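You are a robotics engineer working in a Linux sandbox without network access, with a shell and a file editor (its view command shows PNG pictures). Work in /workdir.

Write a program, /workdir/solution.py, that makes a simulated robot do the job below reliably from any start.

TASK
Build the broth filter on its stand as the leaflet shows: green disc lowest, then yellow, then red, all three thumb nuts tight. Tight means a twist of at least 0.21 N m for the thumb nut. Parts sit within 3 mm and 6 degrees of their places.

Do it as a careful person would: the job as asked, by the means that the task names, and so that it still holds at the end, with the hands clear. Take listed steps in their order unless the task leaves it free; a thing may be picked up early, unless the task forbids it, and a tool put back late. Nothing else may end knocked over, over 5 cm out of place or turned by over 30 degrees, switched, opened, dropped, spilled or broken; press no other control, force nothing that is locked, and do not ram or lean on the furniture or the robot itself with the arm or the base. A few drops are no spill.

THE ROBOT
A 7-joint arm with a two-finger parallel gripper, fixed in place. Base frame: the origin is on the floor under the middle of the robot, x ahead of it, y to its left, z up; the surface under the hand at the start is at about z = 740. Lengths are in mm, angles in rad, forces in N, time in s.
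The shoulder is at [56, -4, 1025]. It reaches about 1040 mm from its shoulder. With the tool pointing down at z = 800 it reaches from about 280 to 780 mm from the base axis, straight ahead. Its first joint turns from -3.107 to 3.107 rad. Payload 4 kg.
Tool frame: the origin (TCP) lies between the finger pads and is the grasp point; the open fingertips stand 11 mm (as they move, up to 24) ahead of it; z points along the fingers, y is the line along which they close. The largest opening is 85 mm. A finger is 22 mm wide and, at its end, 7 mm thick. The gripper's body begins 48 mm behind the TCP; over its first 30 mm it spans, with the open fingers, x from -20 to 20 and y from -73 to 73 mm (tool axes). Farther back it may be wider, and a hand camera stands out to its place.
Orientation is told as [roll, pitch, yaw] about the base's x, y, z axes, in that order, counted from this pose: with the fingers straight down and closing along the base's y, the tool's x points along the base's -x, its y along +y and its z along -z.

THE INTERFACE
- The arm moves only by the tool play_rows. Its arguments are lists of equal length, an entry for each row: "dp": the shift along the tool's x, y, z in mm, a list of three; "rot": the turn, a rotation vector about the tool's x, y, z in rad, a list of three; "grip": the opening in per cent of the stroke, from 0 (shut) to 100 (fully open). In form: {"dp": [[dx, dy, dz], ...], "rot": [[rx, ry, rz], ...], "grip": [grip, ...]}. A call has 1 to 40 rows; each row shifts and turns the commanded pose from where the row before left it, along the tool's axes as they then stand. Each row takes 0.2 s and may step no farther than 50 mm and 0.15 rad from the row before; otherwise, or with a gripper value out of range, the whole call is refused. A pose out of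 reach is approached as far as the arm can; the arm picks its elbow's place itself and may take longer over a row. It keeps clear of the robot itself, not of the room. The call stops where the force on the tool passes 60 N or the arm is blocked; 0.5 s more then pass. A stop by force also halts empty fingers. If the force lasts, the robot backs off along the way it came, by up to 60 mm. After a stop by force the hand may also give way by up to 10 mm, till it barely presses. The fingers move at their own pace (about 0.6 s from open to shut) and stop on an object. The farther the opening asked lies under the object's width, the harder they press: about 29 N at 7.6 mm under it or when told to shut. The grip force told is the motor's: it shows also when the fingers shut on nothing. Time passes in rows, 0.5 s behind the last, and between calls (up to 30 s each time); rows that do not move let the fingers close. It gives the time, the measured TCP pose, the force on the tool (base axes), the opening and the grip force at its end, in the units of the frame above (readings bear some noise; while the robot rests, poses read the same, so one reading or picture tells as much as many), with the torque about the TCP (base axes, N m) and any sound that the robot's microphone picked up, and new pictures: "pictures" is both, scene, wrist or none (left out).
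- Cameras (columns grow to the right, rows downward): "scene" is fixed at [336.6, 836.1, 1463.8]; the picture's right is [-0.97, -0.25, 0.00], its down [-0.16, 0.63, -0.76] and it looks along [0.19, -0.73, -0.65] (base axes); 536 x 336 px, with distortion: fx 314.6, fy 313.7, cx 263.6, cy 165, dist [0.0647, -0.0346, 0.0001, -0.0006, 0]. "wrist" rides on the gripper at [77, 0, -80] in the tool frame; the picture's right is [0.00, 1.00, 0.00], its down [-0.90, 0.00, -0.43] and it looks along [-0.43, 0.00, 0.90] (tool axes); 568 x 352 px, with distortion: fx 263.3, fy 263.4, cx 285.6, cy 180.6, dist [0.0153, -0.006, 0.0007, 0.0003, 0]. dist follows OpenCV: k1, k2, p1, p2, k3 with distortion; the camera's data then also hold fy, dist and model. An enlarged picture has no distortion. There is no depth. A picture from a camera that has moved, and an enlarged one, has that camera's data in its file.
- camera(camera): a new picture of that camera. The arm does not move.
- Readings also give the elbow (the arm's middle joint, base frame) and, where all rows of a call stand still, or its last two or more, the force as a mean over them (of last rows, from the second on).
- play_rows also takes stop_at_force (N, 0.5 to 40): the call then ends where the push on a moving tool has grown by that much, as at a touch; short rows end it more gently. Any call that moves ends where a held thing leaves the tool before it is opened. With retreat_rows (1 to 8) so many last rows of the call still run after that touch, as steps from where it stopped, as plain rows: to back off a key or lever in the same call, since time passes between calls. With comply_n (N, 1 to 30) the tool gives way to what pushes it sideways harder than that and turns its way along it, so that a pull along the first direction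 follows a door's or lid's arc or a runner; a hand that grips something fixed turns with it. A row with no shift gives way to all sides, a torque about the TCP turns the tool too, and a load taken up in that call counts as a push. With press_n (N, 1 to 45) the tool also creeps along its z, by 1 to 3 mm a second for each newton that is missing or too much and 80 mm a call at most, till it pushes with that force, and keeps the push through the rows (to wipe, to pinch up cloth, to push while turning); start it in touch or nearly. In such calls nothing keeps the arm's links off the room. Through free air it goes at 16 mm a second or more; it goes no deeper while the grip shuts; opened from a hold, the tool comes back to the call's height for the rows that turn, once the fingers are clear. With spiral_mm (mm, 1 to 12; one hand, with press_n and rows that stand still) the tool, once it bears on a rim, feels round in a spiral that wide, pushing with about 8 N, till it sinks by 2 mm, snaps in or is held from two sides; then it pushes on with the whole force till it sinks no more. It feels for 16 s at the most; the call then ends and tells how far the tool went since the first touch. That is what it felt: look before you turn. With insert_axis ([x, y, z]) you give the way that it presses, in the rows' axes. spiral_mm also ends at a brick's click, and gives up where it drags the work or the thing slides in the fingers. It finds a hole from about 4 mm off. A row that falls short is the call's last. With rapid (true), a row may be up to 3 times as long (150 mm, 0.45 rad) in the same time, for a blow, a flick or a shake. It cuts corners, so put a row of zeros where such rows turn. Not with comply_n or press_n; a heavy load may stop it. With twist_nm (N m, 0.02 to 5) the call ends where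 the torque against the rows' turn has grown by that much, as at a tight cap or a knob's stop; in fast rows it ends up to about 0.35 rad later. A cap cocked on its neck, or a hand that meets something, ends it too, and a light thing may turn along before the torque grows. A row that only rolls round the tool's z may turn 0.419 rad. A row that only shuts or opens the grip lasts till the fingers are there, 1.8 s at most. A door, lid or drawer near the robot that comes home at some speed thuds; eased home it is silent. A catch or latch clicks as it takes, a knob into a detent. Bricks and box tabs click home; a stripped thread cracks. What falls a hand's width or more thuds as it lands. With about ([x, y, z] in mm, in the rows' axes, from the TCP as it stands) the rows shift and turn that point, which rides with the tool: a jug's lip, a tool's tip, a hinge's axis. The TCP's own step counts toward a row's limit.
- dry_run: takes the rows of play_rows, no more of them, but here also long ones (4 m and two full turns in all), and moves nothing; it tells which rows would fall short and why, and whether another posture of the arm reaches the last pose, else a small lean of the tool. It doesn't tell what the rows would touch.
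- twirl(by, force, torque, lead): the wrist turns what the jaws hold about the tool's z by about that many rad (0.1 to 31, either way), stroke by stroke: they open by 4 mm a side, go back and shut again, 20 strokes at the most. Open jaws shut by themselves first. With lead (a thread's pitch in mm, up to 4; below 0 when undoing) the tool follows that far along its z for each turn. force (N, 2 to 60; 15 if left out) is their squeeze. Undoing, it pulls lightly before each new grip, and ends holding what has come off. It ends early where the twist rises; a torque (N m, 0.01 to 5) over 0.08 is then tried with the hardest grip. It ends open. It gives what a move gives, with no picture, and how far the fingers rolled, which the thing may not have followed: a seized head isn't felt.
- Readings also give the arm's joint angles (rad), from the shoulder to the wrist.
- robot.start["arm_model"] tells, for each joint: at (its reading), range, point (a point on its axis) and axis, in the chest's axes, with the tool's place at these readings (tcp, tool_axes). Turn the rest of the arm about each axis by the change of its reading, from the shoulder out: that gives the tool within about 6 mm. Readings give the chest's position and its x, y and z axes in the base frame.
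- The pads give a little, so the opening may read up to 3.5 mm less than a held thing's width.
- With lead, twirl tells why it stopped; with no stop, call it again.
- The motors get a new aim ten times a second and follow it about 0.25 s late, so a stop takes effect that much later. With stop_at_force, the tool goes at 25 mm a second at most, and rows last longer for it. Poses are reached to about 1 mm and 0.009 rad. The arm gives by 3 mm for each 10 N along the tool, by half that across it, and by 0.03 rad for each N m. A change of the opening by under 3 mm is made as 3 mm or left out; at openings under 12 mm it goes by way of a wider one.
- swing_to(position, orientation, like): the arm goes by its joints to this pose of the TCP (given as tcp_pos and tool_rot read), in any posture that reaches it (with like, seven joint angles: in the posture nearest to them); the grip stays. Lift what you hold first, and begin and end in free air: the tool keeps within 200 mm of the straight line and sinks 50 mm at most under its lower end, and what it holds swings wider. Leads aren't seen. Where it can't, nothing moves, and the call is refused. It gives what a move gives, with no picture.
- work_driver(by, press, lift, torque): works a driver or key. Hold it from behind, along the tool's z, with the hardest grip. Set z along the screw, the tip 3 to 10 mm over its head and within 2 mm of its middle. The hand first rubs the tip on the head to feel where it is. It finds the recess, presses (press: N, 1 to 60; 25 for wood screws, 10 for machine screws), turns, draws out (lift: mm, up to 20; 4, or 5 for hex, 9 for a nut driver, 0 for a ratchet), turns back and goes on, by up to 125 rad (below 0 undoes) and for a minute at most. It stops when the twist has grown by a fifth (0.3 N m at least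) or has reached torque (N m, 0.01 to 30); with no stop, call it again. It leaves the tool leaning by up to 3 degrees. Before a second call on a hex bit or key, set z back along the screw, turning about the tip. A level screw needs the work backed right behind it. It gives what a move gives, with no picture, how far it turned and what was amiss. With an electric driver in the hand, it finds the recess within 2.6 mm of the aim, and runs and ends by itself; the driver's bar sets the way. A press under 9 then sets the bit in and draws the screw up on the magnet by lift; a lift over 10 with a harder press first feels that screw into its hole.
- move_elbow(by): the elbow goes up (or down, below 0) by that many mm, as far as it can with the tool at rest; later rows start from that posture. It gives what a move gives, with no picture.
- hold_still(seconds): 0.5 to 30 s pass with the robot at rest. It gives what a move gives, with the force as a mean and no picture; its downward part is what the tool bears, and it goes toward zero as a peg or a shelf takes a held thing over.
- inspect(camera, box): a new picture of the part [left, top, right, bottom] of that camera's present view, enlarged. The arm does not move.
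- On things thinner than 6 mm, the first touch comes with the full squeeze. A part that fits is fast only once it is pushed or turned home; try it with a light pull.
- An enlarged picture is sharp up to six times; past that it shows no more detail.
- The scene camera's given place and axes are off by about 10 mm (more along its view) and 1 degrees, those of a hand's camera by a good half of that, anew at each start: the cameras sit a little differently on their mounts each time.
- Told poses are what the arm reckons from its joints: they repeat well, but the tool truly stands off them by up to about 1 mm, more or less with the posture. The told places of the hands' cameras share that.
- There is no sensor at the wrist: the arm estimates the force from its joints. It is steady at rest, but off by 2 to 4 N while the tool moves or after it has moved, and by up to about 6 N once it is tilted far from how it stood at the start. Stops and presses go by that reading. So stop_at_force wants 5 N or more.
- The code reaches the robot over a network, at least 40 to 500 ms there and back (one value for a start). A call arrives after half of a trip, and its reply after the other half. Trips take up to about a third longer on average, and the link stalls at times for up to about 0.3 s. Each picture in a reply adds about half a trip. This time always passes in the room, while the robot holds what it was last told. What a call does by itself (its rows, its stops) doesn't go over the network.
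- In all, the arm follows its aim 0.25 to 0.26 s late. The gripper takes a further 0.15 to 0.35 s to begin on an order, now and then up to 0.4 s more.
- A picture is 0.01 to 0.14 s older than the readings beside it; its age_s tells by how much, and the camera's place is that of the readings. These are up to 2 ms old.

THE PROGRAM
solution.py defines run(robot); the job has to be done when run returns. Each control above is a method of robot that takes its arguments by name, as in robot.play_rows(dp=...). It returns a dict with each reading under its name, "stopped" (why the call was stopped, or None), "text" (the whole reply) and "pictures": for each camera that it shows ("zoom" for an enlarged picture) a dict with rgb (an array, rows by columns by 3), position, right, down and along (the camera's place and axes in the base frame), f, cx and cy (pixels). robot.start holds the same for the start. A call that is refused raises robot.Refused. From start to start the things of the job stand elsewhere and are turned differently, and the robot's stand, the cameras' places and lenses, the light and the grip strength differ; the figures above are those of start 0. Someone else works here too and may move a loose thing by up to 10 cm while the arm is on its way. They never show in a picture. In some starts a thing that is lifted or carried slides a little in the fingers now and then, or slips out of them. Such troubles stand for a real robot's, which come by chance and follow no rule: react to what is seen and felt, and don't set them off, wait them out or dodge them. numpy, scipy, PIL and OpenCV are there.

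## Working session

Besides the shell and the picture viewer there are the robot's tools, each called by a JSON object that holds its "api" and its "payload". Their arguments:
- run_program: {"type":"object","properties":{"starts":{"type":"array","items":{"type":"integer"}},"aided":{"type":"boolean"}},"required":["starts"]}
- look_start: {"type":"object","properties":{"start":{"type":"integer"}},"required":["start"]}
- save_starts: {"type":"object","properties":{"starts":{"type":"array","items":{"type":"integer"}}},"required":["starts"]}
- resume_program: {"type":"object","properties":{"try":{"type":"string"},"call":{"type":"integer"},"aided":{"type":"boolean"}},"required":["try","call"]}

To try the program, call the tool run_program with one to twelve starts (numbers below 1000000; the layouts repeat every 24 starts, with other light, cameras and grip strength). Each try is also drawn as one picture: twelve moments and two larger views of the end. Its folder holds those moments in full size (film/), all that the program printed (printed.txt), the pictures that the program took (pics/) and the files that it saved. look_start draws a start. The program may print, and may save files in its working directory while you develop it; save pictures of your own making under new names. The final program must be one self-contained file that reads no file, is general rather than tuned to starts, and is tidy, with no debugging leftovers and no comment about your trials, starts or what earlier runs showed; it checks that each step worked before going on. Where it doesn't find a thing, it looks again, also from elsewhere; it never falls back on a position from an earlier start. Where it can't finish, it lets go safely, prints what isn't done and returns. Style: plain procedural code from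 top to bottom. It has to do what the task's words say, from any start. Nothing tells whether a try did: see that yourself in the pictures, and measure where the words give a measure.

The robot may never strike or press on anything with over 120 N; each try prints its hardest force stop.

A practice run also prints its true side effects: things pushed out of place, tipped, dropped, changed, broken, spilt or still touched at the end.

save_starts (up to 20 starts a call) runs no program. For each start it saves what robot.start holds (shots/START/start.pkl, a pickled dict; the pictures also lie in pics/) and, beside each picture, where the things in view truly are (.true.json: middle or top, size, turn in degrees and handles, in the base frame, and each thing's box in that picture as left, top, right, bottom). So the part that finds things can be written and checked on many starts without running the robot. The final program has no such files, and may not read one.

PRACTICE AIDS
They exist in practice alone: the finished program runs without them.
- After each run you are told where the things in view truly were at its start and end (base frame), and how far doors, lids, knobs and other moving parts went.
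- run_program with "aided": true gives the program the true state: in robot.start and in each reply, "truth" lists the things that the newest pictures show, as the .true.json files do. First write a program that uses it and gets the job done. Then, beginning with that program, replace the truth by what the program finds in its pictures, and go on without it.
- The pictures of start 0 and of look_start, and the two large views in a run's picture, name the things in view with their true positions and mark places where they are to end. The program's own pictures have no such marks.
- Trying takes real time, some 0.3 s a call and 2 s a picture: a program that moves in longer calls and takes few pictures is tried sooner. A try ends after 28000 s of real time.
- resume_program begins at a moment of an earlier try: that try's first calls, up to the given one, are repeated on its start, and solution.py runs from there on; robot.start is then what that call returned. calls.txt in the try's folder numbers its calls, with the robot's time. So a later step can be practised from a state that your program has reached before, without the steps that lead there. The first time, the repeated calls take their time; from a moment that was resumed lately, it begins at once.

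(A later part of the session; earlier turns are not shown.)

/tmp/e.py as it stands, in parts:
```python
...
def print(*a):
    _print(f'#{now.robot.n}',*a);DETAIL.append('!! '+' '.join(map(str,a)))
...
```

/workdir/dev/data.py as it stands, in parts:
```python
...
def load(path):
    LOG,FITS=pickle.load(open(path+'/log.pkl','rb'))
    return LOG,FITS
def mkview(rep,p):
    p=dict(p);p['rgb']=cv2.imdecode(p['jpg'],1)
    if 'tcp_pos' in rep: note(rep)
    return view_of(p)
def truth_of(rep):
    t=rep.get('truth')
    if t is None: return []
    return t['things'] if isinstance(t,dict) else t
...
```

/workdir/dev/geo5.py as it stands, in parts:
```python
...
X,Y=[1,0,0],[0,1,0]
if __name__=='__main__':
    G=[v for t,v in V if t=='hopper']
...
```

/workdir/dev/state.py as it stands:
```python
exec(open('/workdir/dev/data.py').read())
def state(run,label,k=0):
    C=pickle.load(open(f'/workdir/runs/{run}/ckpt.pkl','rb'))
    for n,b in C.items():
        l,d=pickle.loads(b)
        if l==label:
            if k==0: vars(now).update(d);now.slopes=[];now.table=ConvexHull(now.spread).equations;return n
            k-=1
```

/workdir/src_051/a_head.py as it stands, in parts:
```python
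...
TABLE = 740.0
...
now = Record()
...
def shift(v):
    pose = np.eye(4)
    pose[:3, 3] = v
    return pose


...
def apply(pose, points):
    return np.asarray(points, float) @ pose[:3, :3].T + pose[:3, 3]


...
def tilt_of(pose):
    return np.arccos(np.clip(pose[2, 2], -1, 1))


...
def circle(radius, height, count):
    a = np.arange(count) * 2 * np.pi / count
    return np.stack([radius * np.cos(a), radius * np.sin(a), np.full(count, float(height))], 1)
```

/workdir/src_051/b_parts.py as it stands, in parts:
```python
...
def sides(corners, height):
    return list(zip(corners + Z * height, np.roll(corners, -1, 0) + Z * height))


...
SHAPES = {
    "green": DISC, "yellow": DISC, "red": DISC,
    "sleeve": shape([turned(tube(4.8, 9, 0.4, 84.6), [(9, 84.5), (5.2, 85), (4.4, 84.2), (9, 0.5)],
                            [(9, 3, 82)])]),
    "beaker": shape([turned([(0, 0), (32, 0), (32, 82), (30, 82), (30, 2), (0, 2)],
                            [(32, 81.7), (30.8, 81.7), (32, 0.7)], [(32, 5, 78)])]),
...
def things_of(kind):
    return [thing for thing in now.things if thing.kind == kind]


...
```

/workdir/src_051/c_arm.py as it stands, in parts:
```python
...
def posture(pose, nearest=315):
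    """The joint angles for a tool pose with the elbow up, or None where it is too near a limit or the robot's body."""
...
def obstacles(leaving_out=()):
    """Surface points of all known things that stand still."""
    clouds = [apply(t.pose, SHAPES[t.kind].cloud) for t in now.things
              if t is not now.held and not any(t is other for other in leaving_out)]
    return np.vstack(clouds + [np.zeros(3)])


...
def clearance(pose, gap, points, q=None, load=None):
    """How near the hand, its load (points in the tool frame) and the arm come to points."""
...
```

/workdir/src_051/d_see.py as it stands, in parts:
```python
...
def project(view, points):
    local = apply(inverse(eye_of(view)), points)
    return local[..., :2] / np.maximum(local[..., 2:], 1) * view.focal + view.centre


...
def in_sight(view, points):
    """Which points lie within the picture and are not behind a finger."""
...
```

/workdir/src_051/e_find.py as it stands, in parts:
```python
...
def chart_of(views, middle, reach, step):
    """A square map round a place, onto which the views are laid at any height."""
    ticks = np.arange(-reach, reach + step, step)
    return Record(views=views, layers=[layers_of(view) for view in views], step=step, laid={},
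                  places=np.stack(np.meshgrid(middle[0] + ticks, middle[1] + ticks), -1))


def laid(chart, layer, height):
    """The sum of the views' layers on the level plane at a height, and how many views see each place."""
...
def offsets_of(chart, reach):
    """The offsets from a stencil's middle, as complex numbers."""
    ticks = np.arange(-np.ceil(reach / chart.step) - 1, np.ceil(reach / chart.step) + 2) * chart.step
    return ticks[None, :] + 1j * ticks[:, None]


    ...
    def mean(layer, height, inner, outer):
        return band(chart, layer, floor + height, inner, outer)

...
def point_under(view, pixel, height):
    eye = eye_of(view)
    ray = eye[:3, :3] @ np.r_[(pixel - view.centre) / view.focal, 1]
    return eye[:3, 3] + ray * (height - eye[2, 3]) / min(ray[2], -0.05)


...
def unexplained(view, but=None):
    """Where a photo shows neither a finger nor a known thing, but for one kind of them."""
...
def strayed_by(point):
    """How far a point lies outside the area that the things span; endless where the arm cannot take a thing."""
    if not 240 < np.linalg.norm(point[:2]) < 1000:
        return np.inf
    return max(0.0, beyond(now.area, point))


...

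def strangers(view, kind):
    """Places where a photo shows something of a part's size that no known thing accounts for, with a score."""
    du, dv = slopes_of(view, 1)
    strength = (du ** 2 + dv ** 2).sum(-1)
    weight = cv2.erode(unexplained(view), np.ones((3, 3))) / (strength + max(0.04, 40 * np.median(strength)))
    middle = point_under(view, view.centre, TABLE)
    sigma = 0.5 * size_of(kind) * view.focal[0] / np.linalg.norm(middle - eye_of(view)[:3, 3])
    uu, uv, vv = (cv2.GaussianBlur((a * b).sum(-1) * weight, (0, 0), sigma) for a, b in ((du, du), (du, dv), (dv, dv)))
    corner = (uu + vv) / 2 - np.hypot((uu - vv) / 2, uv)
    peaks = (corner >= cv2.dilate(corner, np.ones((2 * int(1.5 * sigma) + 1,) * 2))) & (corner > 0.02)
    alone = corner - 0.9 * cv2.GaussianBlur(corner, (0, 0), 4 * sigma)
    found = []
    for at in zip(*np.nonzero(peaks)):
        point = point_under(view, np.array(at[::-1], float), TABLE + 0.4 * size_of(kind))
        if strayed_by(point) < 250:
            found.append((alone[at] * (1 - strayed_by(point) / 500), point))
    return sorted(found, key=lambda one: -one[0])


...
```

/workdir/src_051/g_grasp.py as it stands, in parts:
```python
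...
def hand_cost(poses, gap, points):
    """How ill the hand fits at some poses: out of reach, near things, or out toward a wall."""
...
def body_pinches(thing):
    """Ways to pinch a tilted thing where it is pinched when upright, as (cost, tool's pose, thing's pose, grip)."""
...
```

View /tmp/m.png

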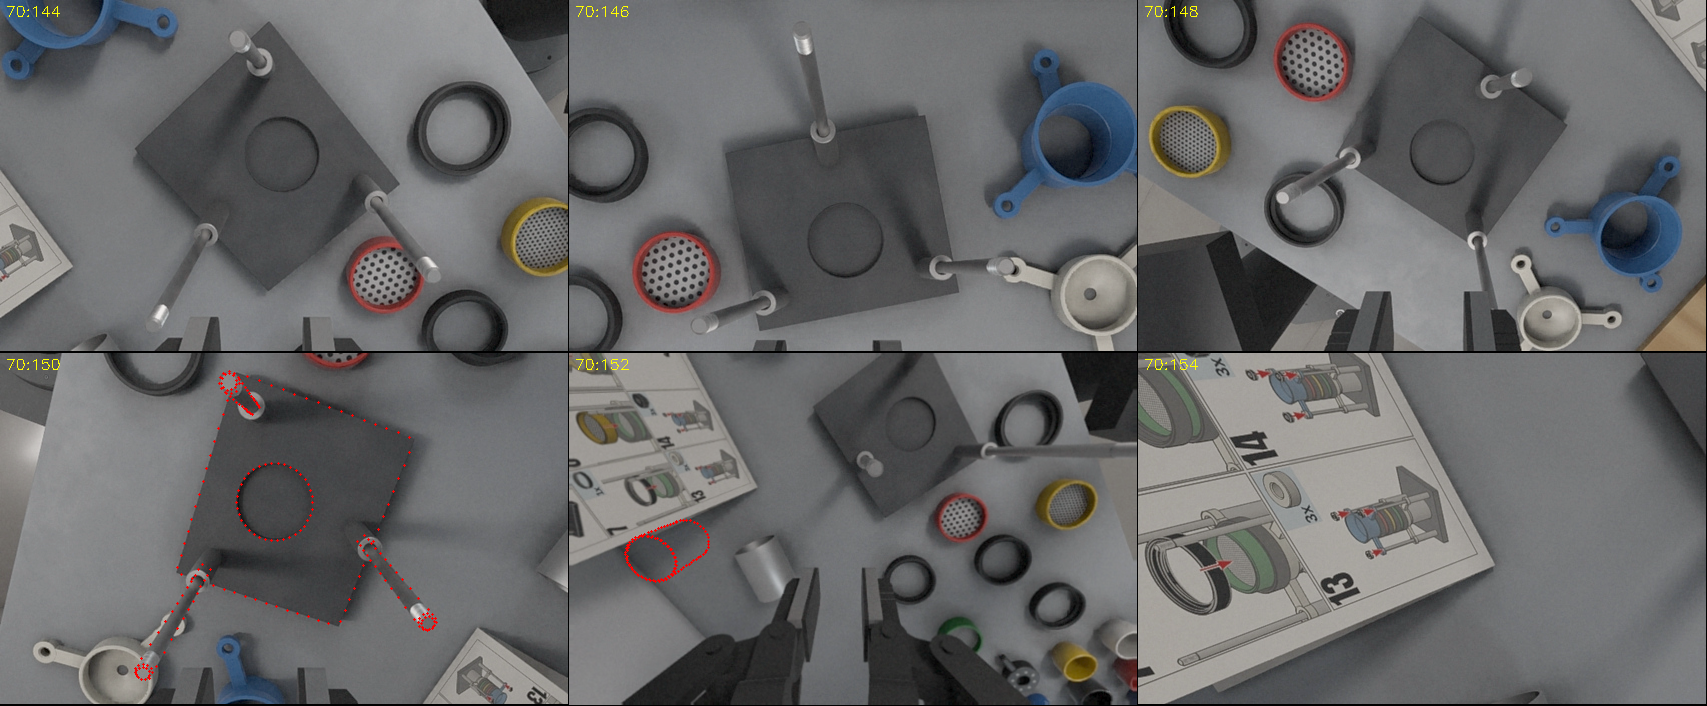

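```bash
cd /workdir && cat > dev/t_lyb.py <<'E'
exec(open('/workdir/dev/state.py').read())
print(state('051_start70',3,4))
print([(t.kind,t.pose[:3,3].round().tolist()) for t in now.things])
b=things_of('beaker')[0];print(b.pose.round(2),len(b.tried))
own, points = apply(b.pose, SHAPES['beaker'].cloud), obstacles([b])
C=Counter()
for cost,tool,pose,hold in body_pinches(b):
    way = [tool @ shift(-Z * back) for back in (0, 12, 30)]
    c=min(clearance(step, hold.snug, own) for step in way)
    C[(round(np.pi-tilt_of(tool),2),c>1,all(posture(w,265) is not None for w in way),hand_cost(way,hold.snug,points)<np.inf)]+=1
for k in sorted(C): print(k,C[k])
E
python dev/t_lyb.py | cut -c1-900; sed -n '1,150p' src/e_find.py
```

```text
756
[('red', [338.0, 383.0, 740.0]), ('green', [265.0, 590.0, 740.0]), ('yellow', [193.0, 331.0, 740.0]), ('hopper', [633.0, 163.0, 740.0]), ('funnel', [539.0, 63.0, 740.0]), ('block', [727.0, -5.0, 740.0]), ('stand', [449.0, 276.0, 740.0]), ('ring', [246.0, 436.0, 740.0]), ('ring', [381.0, 502.0, 740.0]), ('ring', [124.0, 495.0, 740.0]), ('ring', [289.0, 239.0, 740.0]), ('sleeve', [375.0, 294.0, 764.0]), ('sleeve', [501.0, 331.0, 764.0]), ('sleeve', [470.0, 203.0, 764.0]), ('washer', [565.0, -88.0, 740.0]), ('nut', [623.0, -41.0, 740.0]), ('washer', [892.0, -25.0, 740.0]), ('nut', [640.0, -112.0, 740.0]), ('washer', [667.0, -177.0, 740.0]), ('nut', [743.0, 98.0, 747.0]), ('peg', [718.0, -77.0, 752.0]), ('peg', [757.0, -38.0, 752.0]), ('peg', [797.0, 5.0, 752.0]), ('beaker', [660.0, 513.0, 772.0])]
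[[ 8.0000e-02  8.4000e-01  5.3000e-01  6.6016e+02]
 [ 5.0000e-02  5.3000e-01 -8.5000e-01  5.1262e+02]
 [-1.0000e+00  9.0000e-02  0.0000e+00  7.7200e+02]
 [ 0.0000e+00  0.0000e+00  0.0000e+00  1.0000e+00]] 0
(np.float64(0.0), np.True_, False, False) 50
(np.float64(0.15), np.True_, False, False) 100
(np.float64(0.3), np.True_, False, False) 100
(np.float64(0.45), np.True_, False, False) 100
(np.float64(0.6), np.False_, False, False) 10
(np.float64(0.6), np.True_, False, False) 90
(np.float64(0.75), np.False_, False, False) 34
(np.float64(0.75), np.True_, False, False) 66
(np.float64(0.9), np.False_, False, False) 50
(np.float64(0.9), np.True_, False, False) 50
(np.float64(1.05), np.False_, False, False) 50
(np.float64(1.05), np.True_, False, False) 50


# ---------------------------------------------------------------- finding things

# Colours as log ratios of red to green and of green to blue, with the table's grey at zero.
HUES = {"red": (0.75, 0.03), "green": (-0.44, 0.37), "yellow": (0.16, 0.68), "blue": (-0.57, -0.41),
        "wood": (0.24, 0.37), "grey": (0.0, 0.02)}
CREAM = (0.08, 0.12)
COLOURS = {"green": "green", "yellow": "yellow", "red": "red", "hopper": "blue"}


def layers_of(view):
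    """A picture's lightness and its likeness to each colour, and where the fingers leave it free."""
    rows, columns = view.rgb.shape[:2]
    pixels = np.stack(np.meshgrid(np.arange(1.5, columns, 4), np.arange(1.5, rows, 4)), -1)
    rays = np.dstack([(pixels - view.centre) / view.focal, np.ones(pixels.shape[:2])])
    free = cv2.resize(in_sight(view, apply(eye_of(view), 400 * rays)).astype(np.float32), (columns, rows))
    tone = np.log(cv2.GaussianBlur(view.rgb.astype(np.float32), (0, 0), 0.6) + 6)
    tone -= np.median(tone[free > 0.5][::7], axis=0)
    hue = cv2.GaussianBlur(tone[..., :2] - tone[..., 1:], (0, 0), 0.7)
    layers = {name: np.exp(-((hue - np.float32(at)) ** 2).sum(-1) / (2 * 0.17 ** 2)) for name, at in HUES.items()}
    layers["light"] = np.clip(tone.mean(-1), -2.2, 0.7)
    layers["plate"] = layers["grey"] * np.clip(2 - np.abs(layers["light"] + 0.68) / 0.2, 0, 1)
    return layers, free


def chart_of(views, middle, reach, step):
    """A square map round a place, onto which the views are laid at any height."""
    ticks = np.arange(-reach, reach + step, step)
    return Record(views=views, layers=[layers_of(view) for view in views], step=step, laid={},
                  places=np.stack(np.meshgrid(middle[0] + ticks, middle[1] + ticks), -1))


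def laid(chart, layer, height):
    """The sum of the views' layers on the level plane at a height, and how many views see each place."""
    if (layer, height) not in chart.laid:
        (x, y), total = chart.places[0, 0], 0
        plane = np.array([[chart.step, 0, x], [0, chart.step, y], [0, 0, TABLE + height], [0, 0, 1]])
        for view, (layers, free) in zip(chart.views, chart.layers):
            lens = np.array([[view.focal[0], 0, view.centre[0]], [0, view.focal[1], view.centre[1]], [0, 0, 1]])
            total = total + cv2.warpPerspective(
                np.dstack([layers[layer] * free, free]), lens @ inverse(eye_of(view))[:3] @ plane,
                chart.places.shape[:2], flags=cv2.INTER_LINEAR | cv2.WARP_INVERSE_MAP)
        chart.laid[layer, height] = total
    return chart.laid[layer, height]


def offsets_of(chart, reach):
    """The offsets from a stencil's middle, as complex numbers."""
    ticks = np.arange(-np.ceil(reach / chart.step) - 1, np.ceil(reach / chart.step) + 2) * chart.step
    return ticks[None, :] + 1j * ticks[:, None]


def mean_under(chart, layer, height, stencil):
    """For each place, a layer's mean under a stencil; not a number where too little of it is seen."""
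    sums = laid(chart, layer, height)
    stencil = (stencil / stencil.sum()).astype(np.float32)
    total = cv2.filter2D(sums, -1, stencil, borderType=cv2.BORDER_CONSTANT)
    covered = cv2.filter2D(np.minimum(sums[..., 1], 1), -1, stencil, borderType=cv2.BORDER_CONSTANT)
    return np.where(covered > 0.7, total[..., 0] / np.maximum(total[..., 1], 0.1), np.nan)


def band(chart, layer, height, inner, outer):
    """A layer's mean between two radii round each place."""
    at = offsets_of(chart, outer)
    stencil = np.clip(np.minimum(np.abs(at) - inner + (inner == 0) * 9, outer - np.abs(at)) / chart.step + 0.5, 0, 1)
    return mean_under(chart, layer, height, stencil)


def edge_field(chart, height):
    """The edges on a level plane as complex numbers: the angle is twice that of the way across them."""
    sums = laid(chart, "light", height)
    light = sums[..., 0] / np.maximum(sums[..., 1], 0.1)
    slope = (cv2.Sobel(light, -1, 1, 0) + 1j * cv2.Sobel(light, -1, 0, 1)) / 8
    return slope ** 2 / (np.abs(slope) ** 2 + 0.03 ** 2)


def rim(chart, height, radius):
    """How much of a circle round each place shows as an edge."""
    edge, at = edge_field(chart, height), offsets_of(chart, radius + 4)
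    stencil = np.exp(-0.5 * ((np.abs(at) - radius) / chart.step) ** 2)
    stencil = stencil * np.exp(2j * np.angle(at)) / stencil.sum()
    return cv2.filter2D(edge.real, -1, stencil.real) + cv2.filter2D(edge.imag, -1, stencil.imag)


def bar(chart, height):
    """How much each place looks like the middle of a lying sleeve, whose sides end where it does, and its heading."""
    edge = edge_field(chart, height) * cv2.erode(np.minimum(laid(chart, "light", height)[..., 1], 1), np.ones((3, 3)))
    headings, scores = np.radians(np.arange(0, 180, 6)), []
    for heading in headings:
        at = offsets_of(chart, 24) * np.exp(-1j * heading)
        lengthwise = -(edge * np.exp(-2j * heading)).real.astype(np.float32)

        def means(length, width, places):
            stencil = ((np.abs(at.real) < length / 2) & (np.abs(at.imag) < width / 2)).astype(np.float32)
            mean = cv2.filter2D(lengthwise, -1, stencil / stencil.sum())
            steps = np.round(np.array(places) * np.exp(1j * heading) / chart.step)
            return np.array([np.roll(mean, (-int(step.imag), -int(step.real)), (0, 1)) for step in steps])

        flanks = means(26, 6, [along + 1j * side for along in (-27, 0, 27) for side in (-8, 8)])
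        beyond, ends = means(20, 22, [-58, 58]), means(7, 12, [-43, 43])
        scores.append((flanks.min(0) + flanks.mean(0)) / 2 - np.maximum(beyond.max(0), 0) - 0.4 * ends.mean(0))
    return np.max(scores, axis=0), headings[np.argmax(scores, axis=0)]


def three_ears(chart, ear):
    """From a map of single ears: the weakest of three round each place, and the heading of one."""
    ear = cv2.dilate(np.nan_to_num(ear, nan=0).astype(np.float32), np.ones((3, 3), np.uint8))
    best, headings = np.full_like(ear, -1), np.zeros_like(ear)
    for heading in np.radians(np.arange(0, 120, 2)):
        steps = np.round(apply(turn(Z * heading), RODS) / chart.step).astype(int)
        score = np.min([np.roll(ear, (-y, -x), (0, 1)) for x, y, _ in steps], axis=0)
        headings[score > best], best = heading, np.maximum(score, best)
    return best, headings


def oblong(chart, layer, height, length, width):
    """How well a rectangle of a layer stands out round each place, and the heading of its length."""
    at, scores = offsets_of(chart, np.hypot(length, width) / 2 + 30), []
    headings = np.radians(np.arange(0, 180, 6))
    for heading in headings:
        local = at * np.exp(-1j * heading)
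        outside = np.maximum(np.abs(local.real) - length / 2, np.abs(local.imag) - width / 2)
        inner = np.minimum(mean_under(chart, layer, height, outside < 0),
                           mean_under(chart, layer, height, (outside < 0) & (outside > -16)))
        scores.append(inner - mean_under(chart, layer, height, (outside > 0) & (outside < 20)))
    scores = np.nan_to_num(scores, nan=-1)
    return scores.max(0), headings[scores.argmax(0)]


def likeness(chart, kind, floor):
    """For each place, how much it looks like a part standing at height floor (1 is clearly), and its heading."""
    def mean(layer, height, inner, outer):
        return band(chart, layer, floor + height, inner, outer)

    heading = np.zeros(chart.places.shape[:2])
    if kind in ("green", "yellow", "red"):
        signs = [(mean(kind, 24, 31, 37) - mean(kind, 13, 0, 20)) / 0.35, mean("grey", 13, 0, 16) / 0.4]
    elif kind == "ring":
        wall = mean("light", 12, 33, 41)
        signs = [(mean("light", 2, 0, 20) - wall) / 0.45, (mean("light", 9, 52, 60) - wall) / 0.45,
                 mean("grey", 12, 33, 41) / 0.5]
    elif kind == "hopper":
        ear, heading = three_ears(chart, mean("blue", 22, 6, 11))
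        signs = [mean("blue", 50, 33, 43) / 0.5, ear / 0.35]
    elif kind == "funnel":
        top = mean("light", 11, 6.5, 10.5)
        ear, heading = three_ears(chart, top - np.maximum(mean("light", 10, 0, 3.5), mean("light", 4, 16, 21)))
        signs = [ear / 0.2, (mean("light", 18, 8, 35) - mean("light", 5, 44, 60)) / 0.2]
    elif kind == "beaker":
```

```bash
cd /workdir && cat > dev/c_beak.py <<'E'
# collect whole photos that show a beaker that is not upright
exec(open('/workdir/dev/data.py').read())
import os
out=[]
for d in sorted(glob.glob('/workdir/runs/03[5-9]_*')+glob.glob('/workdir/runs/04[0-6]_*')+glob.glob('/workdir/runs/051_*')):
    if not os.path.exists(d+'/log.pkl') or not os.path.exists(d+'/detail.txt'): continue
    txt=open(d+'/detail.txt').read()
    if 'beaker is not in the' not in txt and 'DROP beaker' not in txt: continue
    LOG,FITS=load(d);k=0
    try: C=pickle.load(open(d+'/ckpt.pkl','rb'))
    except Exception: continue
    for n,name,kw,rep,pics in LOG:
        if name!='camera' or 'wrist' not in pics: continue
        T=[t for t in truth_of(rep) if 'beaker' in t['name'] and t['tilt']>30]
        if not T: continue
        ck=[m for m in C if m<=n]
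        if not ck: continue
        last=[r for m,_,_,r,_ in LOG if m<=n and 'tcp_pos' in r][-1]
        out.append((os.path.basename(d),n,T[0],{k:v for k,v in last.items() if k not in('truth','text')},pics['wrist'],C[max(ck)]));k+=1
    print(os.path.basename(d),k,{(tuple(o[2]['centre']),o[2]['tilt']) for o in out if o[0]==os.path.basename(d)}.__len__())
pickle.dump(out,open('/workdir/dev/beak.pkl','wb'))
E
python dev/c_beak.py; grep -n "def photo" -A22 src/d_see.py; grep -n "def certainty" -B2 -A22 src/d_see.py
```

```text
039_start18 35 2
039_start8 0 0
043_start38 5 1
043_start39 0 0
046_start63 111 1
051_start70 59 15
45:def photo():
46-    return view_of(now.robot.camera(camera="wrist")["pictures"]["wrist"])
47-
48-
49-def close_up(points, margin):
50-    """An enlarged picture of the points, with a margin in mm around them."""
51-    rows, columns = now.lens.rgb.shape[:2]
52-    local = apply(inverse(now.pose @ CAMERA @ now.mount), points)
53-    local = local[local[:, 2] > 30]
54-    if len(local) == 0:
55-        return photo()
56-    pixels = local[:, :2] / local[:, 2:] * now.lens.focal + now.lens.centre
57-    low, high = pixels.min(0), pixels.max(0)
58-    half = np.maximum((high - low) / 2 + margin * now.lens.focal / local[:, 2].min(), [45, 28])
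59-    box = np.r_[np.maximum((low + high) / 2 - half, 0), np.minimum((low + high) / 2 + half, [columns, rows])]
60-    if min(box[2:] - box[:2]) < 20:
61-        return photo()
62-    return view_of(now.robot.inspect(camera="wrist", box=[int(b) for b in box])["pictures"]["zoom"])
63-
64-
65-def in_sight(view, points):
66-    """Which points lie within the picture and are not behind a finger."""
67-    pixels = project(view, points)
183-
184-
185:def certainty(view, kind, pose):
186-    """How well those edges of a part fit that run the way in which they fit worst: a mere line scores nothing."""
187-    (matches,), (along,) = edge_matches(view, kind, pose, pose[None], 0.4)
188-    weights = (along @ circle(1, 0, 12)[:6, :2].T) ** 8 + 1e-9
189-    return (matches @ weights / weights.sum(0)).min() + 0.3 * max(0, tint_scores(view, kind, pose[None])[0] - 0.4)
190-
191-
192-def best_shift(view, kind, pose, reach, axes=(X, Y)):
193-    """The pose, shifted along two axes by up to reach, at which a part's edges fit best; the nearer the likelier."""
194-    step = max(0.5, reach / 14)
195-    while True:
196-        grid = np.arange(-np.ceil(reach / step), np.ceil(reach / step) + 1) * step
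197-        shifts = np.array([a * axes[0] + b * axes[1] for a in grid for b in grid])
198-        trials = np.array([shift(s) @ pose for s in shifts])
199-        scores = edge_scores(view, kind, pose, trials, 0.55 * step)
200-        pose = trials[(scores * (1 - 0.06 * np.linalg.norm(shifts, axis=1) / reach)).argmax()]
201-        if step <= 0.5:
202-            return pose
203-        reach, step = 1.5 * step, max(0.5, step / 2.5)
204-
205-
206-def middle_of(kind, pose):
207-    return apply(pose, Z * SHAPES[kind].height / 2)
```

```bash
cd /workdir && cat > dev/t_beak.py <<'E'
exec(open('/workdir/dev/data.py').read())
import time
D=pickle.load(open('/workdir/dev/beak.pkl','rb'))
def setup(o):
    run,n,T,rep,p,ck=o
    vars(now).update(pickle.loads(ck)[1]);now.slopes=[];now.table=ConvexHull(now.spread).equations;now.held=None
    now.things=[t for t in now.things if t.kind!='beaker']
    return mkview(rep,p)
def visible(o,view):
    c=np.array(o[2]['centre']);return in_sight(view,np.vstack([circle(40,z,8) for z in(-20,20)])+c).mean()
if __name__=='__main__':
    tiles=[];seen=set()
    for o in D:
        view=setup(o)
        if visible(o,view)<0.8: continue
        key=(o[0],tuple(np.round(now.pose[:3,3]/60)))
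        if key in seen: continue
        seen.add(key)
        u=project(view,np.array(o[2]['centre'])).astype(int)
        im=cv2.copyMakeBorder(view.rgb[...,::-1],60,60,60,60,0)[u[1]:u[1]+120,u[0]:u[0]+120].copy()
        cv2.putText(im,f'{o[0][-2:]}:{o[1]} {o[2]["tilt"]}',(2,10),0,0.35,(0,255,255));tiles.append(im)
    print(len(tiles));tiles=tiles[:72];tiles+=[tiles[0]*0]*(-len(tiles)%12)
    cv2.imwrite('/tmp/m.png',np.vstack([np.hstack(tiles[i:i+12]) for i in range(0,len(tiles),12)]))
E
python dev/t_beak.py
```

```text
46
```

View /tmp/m.png

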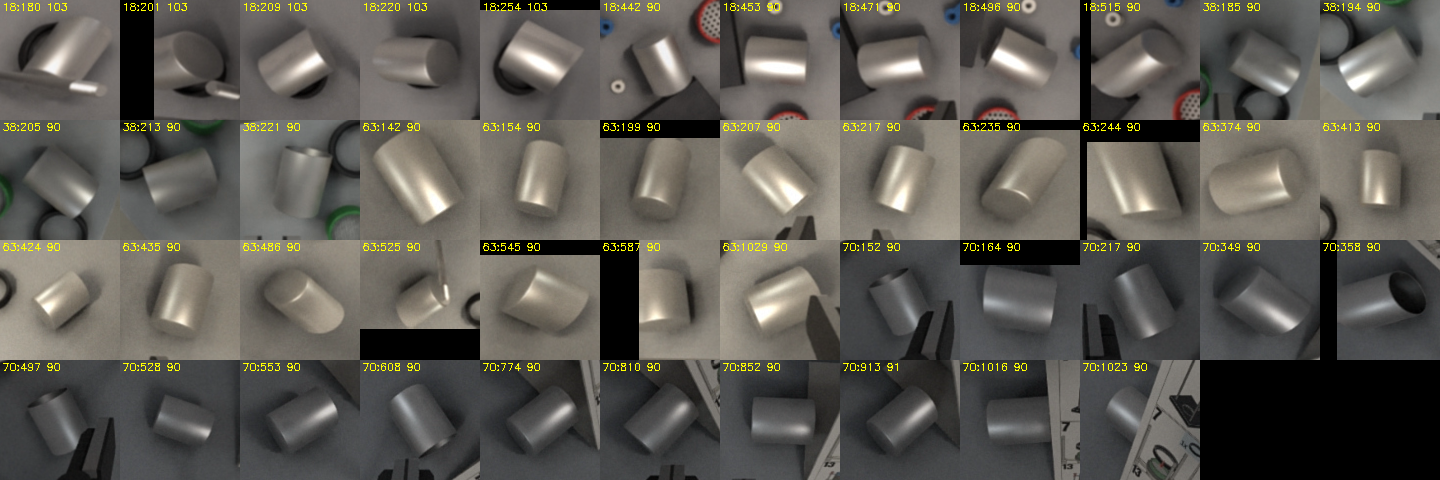

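```bash
cd /workdir && cat dev/ed.py | head -20; python - <<'E'
exec(open('/workdir/dev/ed.py').read())
p='/workdir/src/e_find.py';s=open(p).read()
a='''def three_ears(chart, ear):'''
b='''def gleam(chart, height):
    """How much each place looks like the bright streak along a lying beaker, which fades evenly to both sides."""
    sums = laid(chart, "light", height)
    light = sums[..., 0] / np.maximum(sums[..., 1], 0.1)
    slope = (cv2.Sobel(light, -1, 1, 0) + 1j * cv2.Sobel(light, -1, 0, 1)) / 8
    slope *= cv2.erode(np.minimum(sums[..., 1], 1), np.ones((3, 3))) / (np.abs(slope) + 0.02)
    scores = []
    for heading in np.radians(np.arange(0, 180, 15)):
        at = offsets_of(chart, 36) * np.exp(-1j * heading)
        across = (slope * np.exp(-1j * heading)).imag.astype(np.float32)
        stencils = [-side * ((np.abs(at.real - along) < 13) & (np.abs(side * at.imag - 11) < 9)).astype(np.float32)
                    for side in (1, -1) for along in (-13, 13)]
        means = np.array([cv2.filter2D(across, -1, stencil / np.abs(stencil).sum()) for stencil in stencils])
        scores.append((means.min(0) + means.mean(0)) / 2)
    return np.max(scores, axis=0)


def three_ears(chart, ear):'''
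s=s.replace(a,b)
a='''def strangers(view, kind):'''
b='''def lying_beakers(view):
    """Places where a photo may show the beaker lying, likeliest first."""
    chart = chart_of([view], point_under(view, view.centre, TABLE), 480, 3.0)
    chart.layers = [(chart.layers[0][0], unexplained(view))]
    score = gleam(chart, 56)
    peaks = [pose[:3, 3] for _, pose in peaks_of(chart, score, 0 * score, 50, GLEAM, 56)]
    return [point_under(view, project(view, peak), TABLE + 32) for peak in peaks if strayed_by(peak) < 250]


def strangers(view, kind):'''
s=s.replace(a,b)
open(p,'w').write(s)
E
cat > dev/t_beak2.py <<'E'
__name__='x'
exec(open('/workdir/dev/t_beak.py').read())
GLEAM=0.15
res=[];seen=set();false=[]
_pk=peaks_of
def peaks_of(*a):
    global PK
    PK=_pk(*a);return PK
for o in D:
    view=setup(o);v=visible(o,view)
    key=(o[0],tuple(np.round(now.pose[:3,3]/60)))
    if key in seen: continue
    seen.add(key)
    t=time.time();L=lying_beakers(view);c=np.array(o[2]['centre']);S=[s for s,p in PK if strayed_by(p[:3,3])<250]
    d=[np.linalg.norm(p-c) for p in L];k=[i for i,x in enumerate(d) if x<45]
    false.append(max([s for s,x in zip(S,d) if x>70]+[0]))
    if v>0.6: res.append(f"{o[0][-2:]}:{o[1]} v{v:.1f} "+(f"r{k[0]} s{S[k[0]]:.2f} d{d[k[0]]:.0f}" if k else 'MISS')+f" f{false[-1]:.2f}")
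print(' | '.join(res));print(np.percentile(false,[50,75,90,100]),time.time()-t)
E
python dev/t_beak2.py
```

```text
def sub(f,a,b,n=1):
    f='/workdir/src/'+f if '/' not in f else f
    s=open(f).read();assert a in s,(f,a);open(f,'w').write(s.replace(a,b) if n==0 else s.replace(a,b,n))
def redef(f,name,code):
    "replace top-level function name with code"
    import re
    f='/workdir/src/'+f if '/' not in f else f
    s=open(f).read();i=s.index('def '+name+'(')
    m=re.search(r'\n\n\n(?=\S)',s[i:]);j=i+m.start() if m else len(s.rstrip('\n'))
    code=code.strip('\n')
    open(f,'w').write(s[:i]+code+s[j:] if code else s[:i].rstrip('\n')+s[j:])
18:180 v1.0 MISS f0.53 | 18:201 v0.8 r8 s0.19 d34 f0.54 | 18:209 v1.0 MISS f0.58 | 18:220 v1.0 MISS f0.41 | 18:254 v1.0 MISS f0.52 | 18:272 v0.8 MISS f0.66 | 18:285 v0.7 MISS f0.42 | 18:442 v1.0 r0 s0.74 d12 f0.49 | 18:453 v1.0 r0 s0.69 d13 f0.45 | 38:185 v1.0 r4 s0.36 d19 f0.52 | 38:194 v1.0 MISS f0.63 | 38:205 v1.0 r10 s0.34 d31 f0.53 | 38:213 v1.0 r1 s0.50 d27 f0.60 | 38:221 v1.0 r3 s0.55 d29 f0.57 | 63:142 v1.0 r4 s0.39 d9 f0.51 | 63:154 v1.0 r0 s0.54 d30 f0.53 | 63:199 v1.0 r1 s0.50 d28 f0.52 | 63:207 v1.0 r5 s0.34 d14 f0.41 | 63:217 v1.0 r3 s0.45 d4 f0.58 | 63:235 v1.0 r3 s0.47 d20 f0.59 | 63:244 v0.9 r5 s0.35 d25 f0.43 | 63:374 v1.0 r1 s0.42 d24 f0.46 | 63:413 v1.0 r4 s0.42 d30 f0.56 | 63:424 v1.0 r5 s0.40 d24 f0.57 | 63:435 v1.0 r2 s0.51 d29 f0.53 | 63:457 v0.7 r8 s0.39 d15 f0.64 | 63:486 v1.0 r1 s0.47 d30 f0.55 | 63:525 v1.0 r10 s0.31 d36 f0.56 | 63:545 v1.0 r3 s0.43 d23 f0.50 | 63:587 v0.8 r5 s0.36 d25 f0.51 | 70:152 v0.9 r0 s0.68 d6 f0.64 | 70:164 v0.9 r0 s0.69 d11 f0.57 | 70:217 v1.0 r0 s0.70 d15 f0.56 | 70:349 v1.0 r0 s0.76 d13 f0.51 | 70:358 v0.9 r0 s0.73 d15 f0.45 | 70:497 v0.9 r0 s0.69 d6 f0.64 | 70:528 v1.0 r0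 s0.69 d23 f0.50 | 70:553 v1.0 r0 s0.75 d23 f0.46 | 70:608 v0.9 r0 s0.73 d17 f0.51 | 70:774 v1.0 r0 s0.77 d21 f0.42 | 70:810 v1.0 r0 s0.73 d14 f0.43 | 70:852 v1.0 r0 s0.72 d11 f0.44 | 70:913 v1.0 r0 s0.80 d25 f0.45 | 70:1016 v1.0 r0 s0.78 d17 f0.49 | 70:1023 v1.0 r0 s0.66 d28 f0.36
[0.52632123 0.56673127 0.60158116 0.6601609 ] 0.33140015602111816
```

```bash
cd /workdir && cat > dev/t_beak3.py <<'E'
__name__='x'
exec(open('/workdir/dev/t_beak.py').read())
C=[];seen=set()
for o in D:
    view=setup(o);v=visible(o,view)
    key=(o[0],tuple(np.round(now.pose[:3,3]/60)))
    if key in seen or v<0.6: continue
    seen.add(key)
    chart = chart_of([view], point_under(view, view.centre, TABLE), 480, 3.0)
    chart.layers = [(chart.layers[0][0], unexplained(view))]
    laid(chart,'light',56);laid(chart,'grey',56)
    C.append((o,chart,view,now.area.copy()))
def gl(chart,width,length,sharp,lift,w,soft=0.02):
    sums = laid(chart, "light", 56)
    light = sums[..., 0] / np.maximum(sums[..., 1], 0.1)
    slope = (cv2.Sobel(light, -1, 1, 0) + 1j * cv2.Sobel(light, -1, 0, 1)) / 8
    slope *= cv2.erode(np.minimum(sums[..., 1], 1), np.ones((3, 3))) / (np.abs(slope) + soft+np.abs(slope)**3/sharp**2)
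    scores = []
    for heading in np.radians(np.arange(0, 180, 15)):
        at = offsets_of(chart, 36) * np.exp(-1j * heading)
        across = (slope * np.exp(-1j * heading)).imag.astype(np.float32)
        stencils = [-side * ((np.abs(at.real - along) < length) & (np.abs(side * at.imag - 2-width) < width)).astype(np.float32)
                    for side in (1, -1) for along in (-length, length)]
        means = np.array([cv2.filter2D(across, -1, stencil / np.abs(stencil).sum()) for stencil in stencils])
        scores.append(w*means.min(0) + (1-w)*means.mean(0))
    s=np.max(scores, axis=0)
    if lift:
        top=cv2.GaussianBlur(light,(0,0),1.5);around=cv2.medianBlur(np.clip(light*80+170,0,255).astype('u1'),51)/80-170/80
        s=s*np.clip((top-around)/lift,0,1)
    return s
for prm in [(9,13,99,0,.5),(9,13,99,.25,.5),(9,13,.15,.25,.5),(7,13,.15,.25,.5),(6,11,.15,.25,.5),(6,13,.1,.25,.5),(7,13,.15,.15,.5),(7,13,.15,.25,.2),(7,13,.15,.25,.8),(7,13,.15,.25,.5,.01),(7,13,.15,.25,.5,.04)]:
    R=[];M=[];F=[]
    for o,chart,view,area in C:
        now.area=area;s=gl(chart,*prm);c=np.array(o[2]['centre'])
        P=[(x,point_under(view,project(view,p[:3,3]),TABLE+32)) for x,p in peaks_of(chart,s,0*s,50,0.1,56) if strayed_by(p[:3,3])<250]
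        k=[i for i,(x,p) in enumerate(P) if np.linalg.norm(p-c)<45];R.append(min(k[0],9) if k else 9);M.append(P[k[0]][0] if k else 0)
        F.append(max([x for x,p in P if np.linalg.norm(p-c)>70]+[0]))
    print(prm,''.join(map(str,R)),np.percentile(M,[20,50]).round(2),np.percentile(F,[50,90]).round(2))
E
python dev/t_beak3.py
```

```text
(9, 13, 99, 0, 0.5) 98999990000004991340153351452819359000000000000000 [0.34 0.5 ] [0.51 0.6 ]
(9, 13, 99, 0.25, 0.5) 07998690000002494130112320211404035000000000000000 [0.21 0.47] [0.46 0.59]
(9, 13, 0.15, 0.25, 0.5) 96999990000003994130203331131402014000000000000000 [0.18 0.38] [0.34 0.49]
(7, 13, 0.15, 0.25, 0.5) 97997990000003694140103110011500004000000000000000 [0.21 0.39] [0.35 0.48]
(6, 11, 0.15, 0.25, 0.5) 17999990000003364110100100010500102000000000000000 [0.3  0.44] [0.38 0.48]
(6, 13, 0.1, 0.25, 0.5) 97994990103104564151102110011600103001200000000100 [0.2  0.31] [0.32 0.43]
(7, 13, 0.15, 0.15, 0.5) 97999990112003874140003140160700219000000000000000 [0.25 0.42] [0.43 0.5 ]
(7, 13, 0.15, 0.25, 0.2) 97996590000002464140103111010500104000000000000000 [0.26 0.41] [0.38 0.49]
(7, 13, 0.15, 0.25, 0.8) 97999990000004994150103120111500004000000000000000 [0.2  0.37] [0.34 0.48]
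(7, 13, 0.15, 0.25, 0.5, 0.01) 97998990001004794150103131131501004000100000000000 [0.25 0.43] [0.43 0.6 ]
(7, 13, 0.15, 0.25, 0.5, 0.04) 16995990000003984130102110010500002000000000000000 [0.2  0.33] [0.28 0.36]
```

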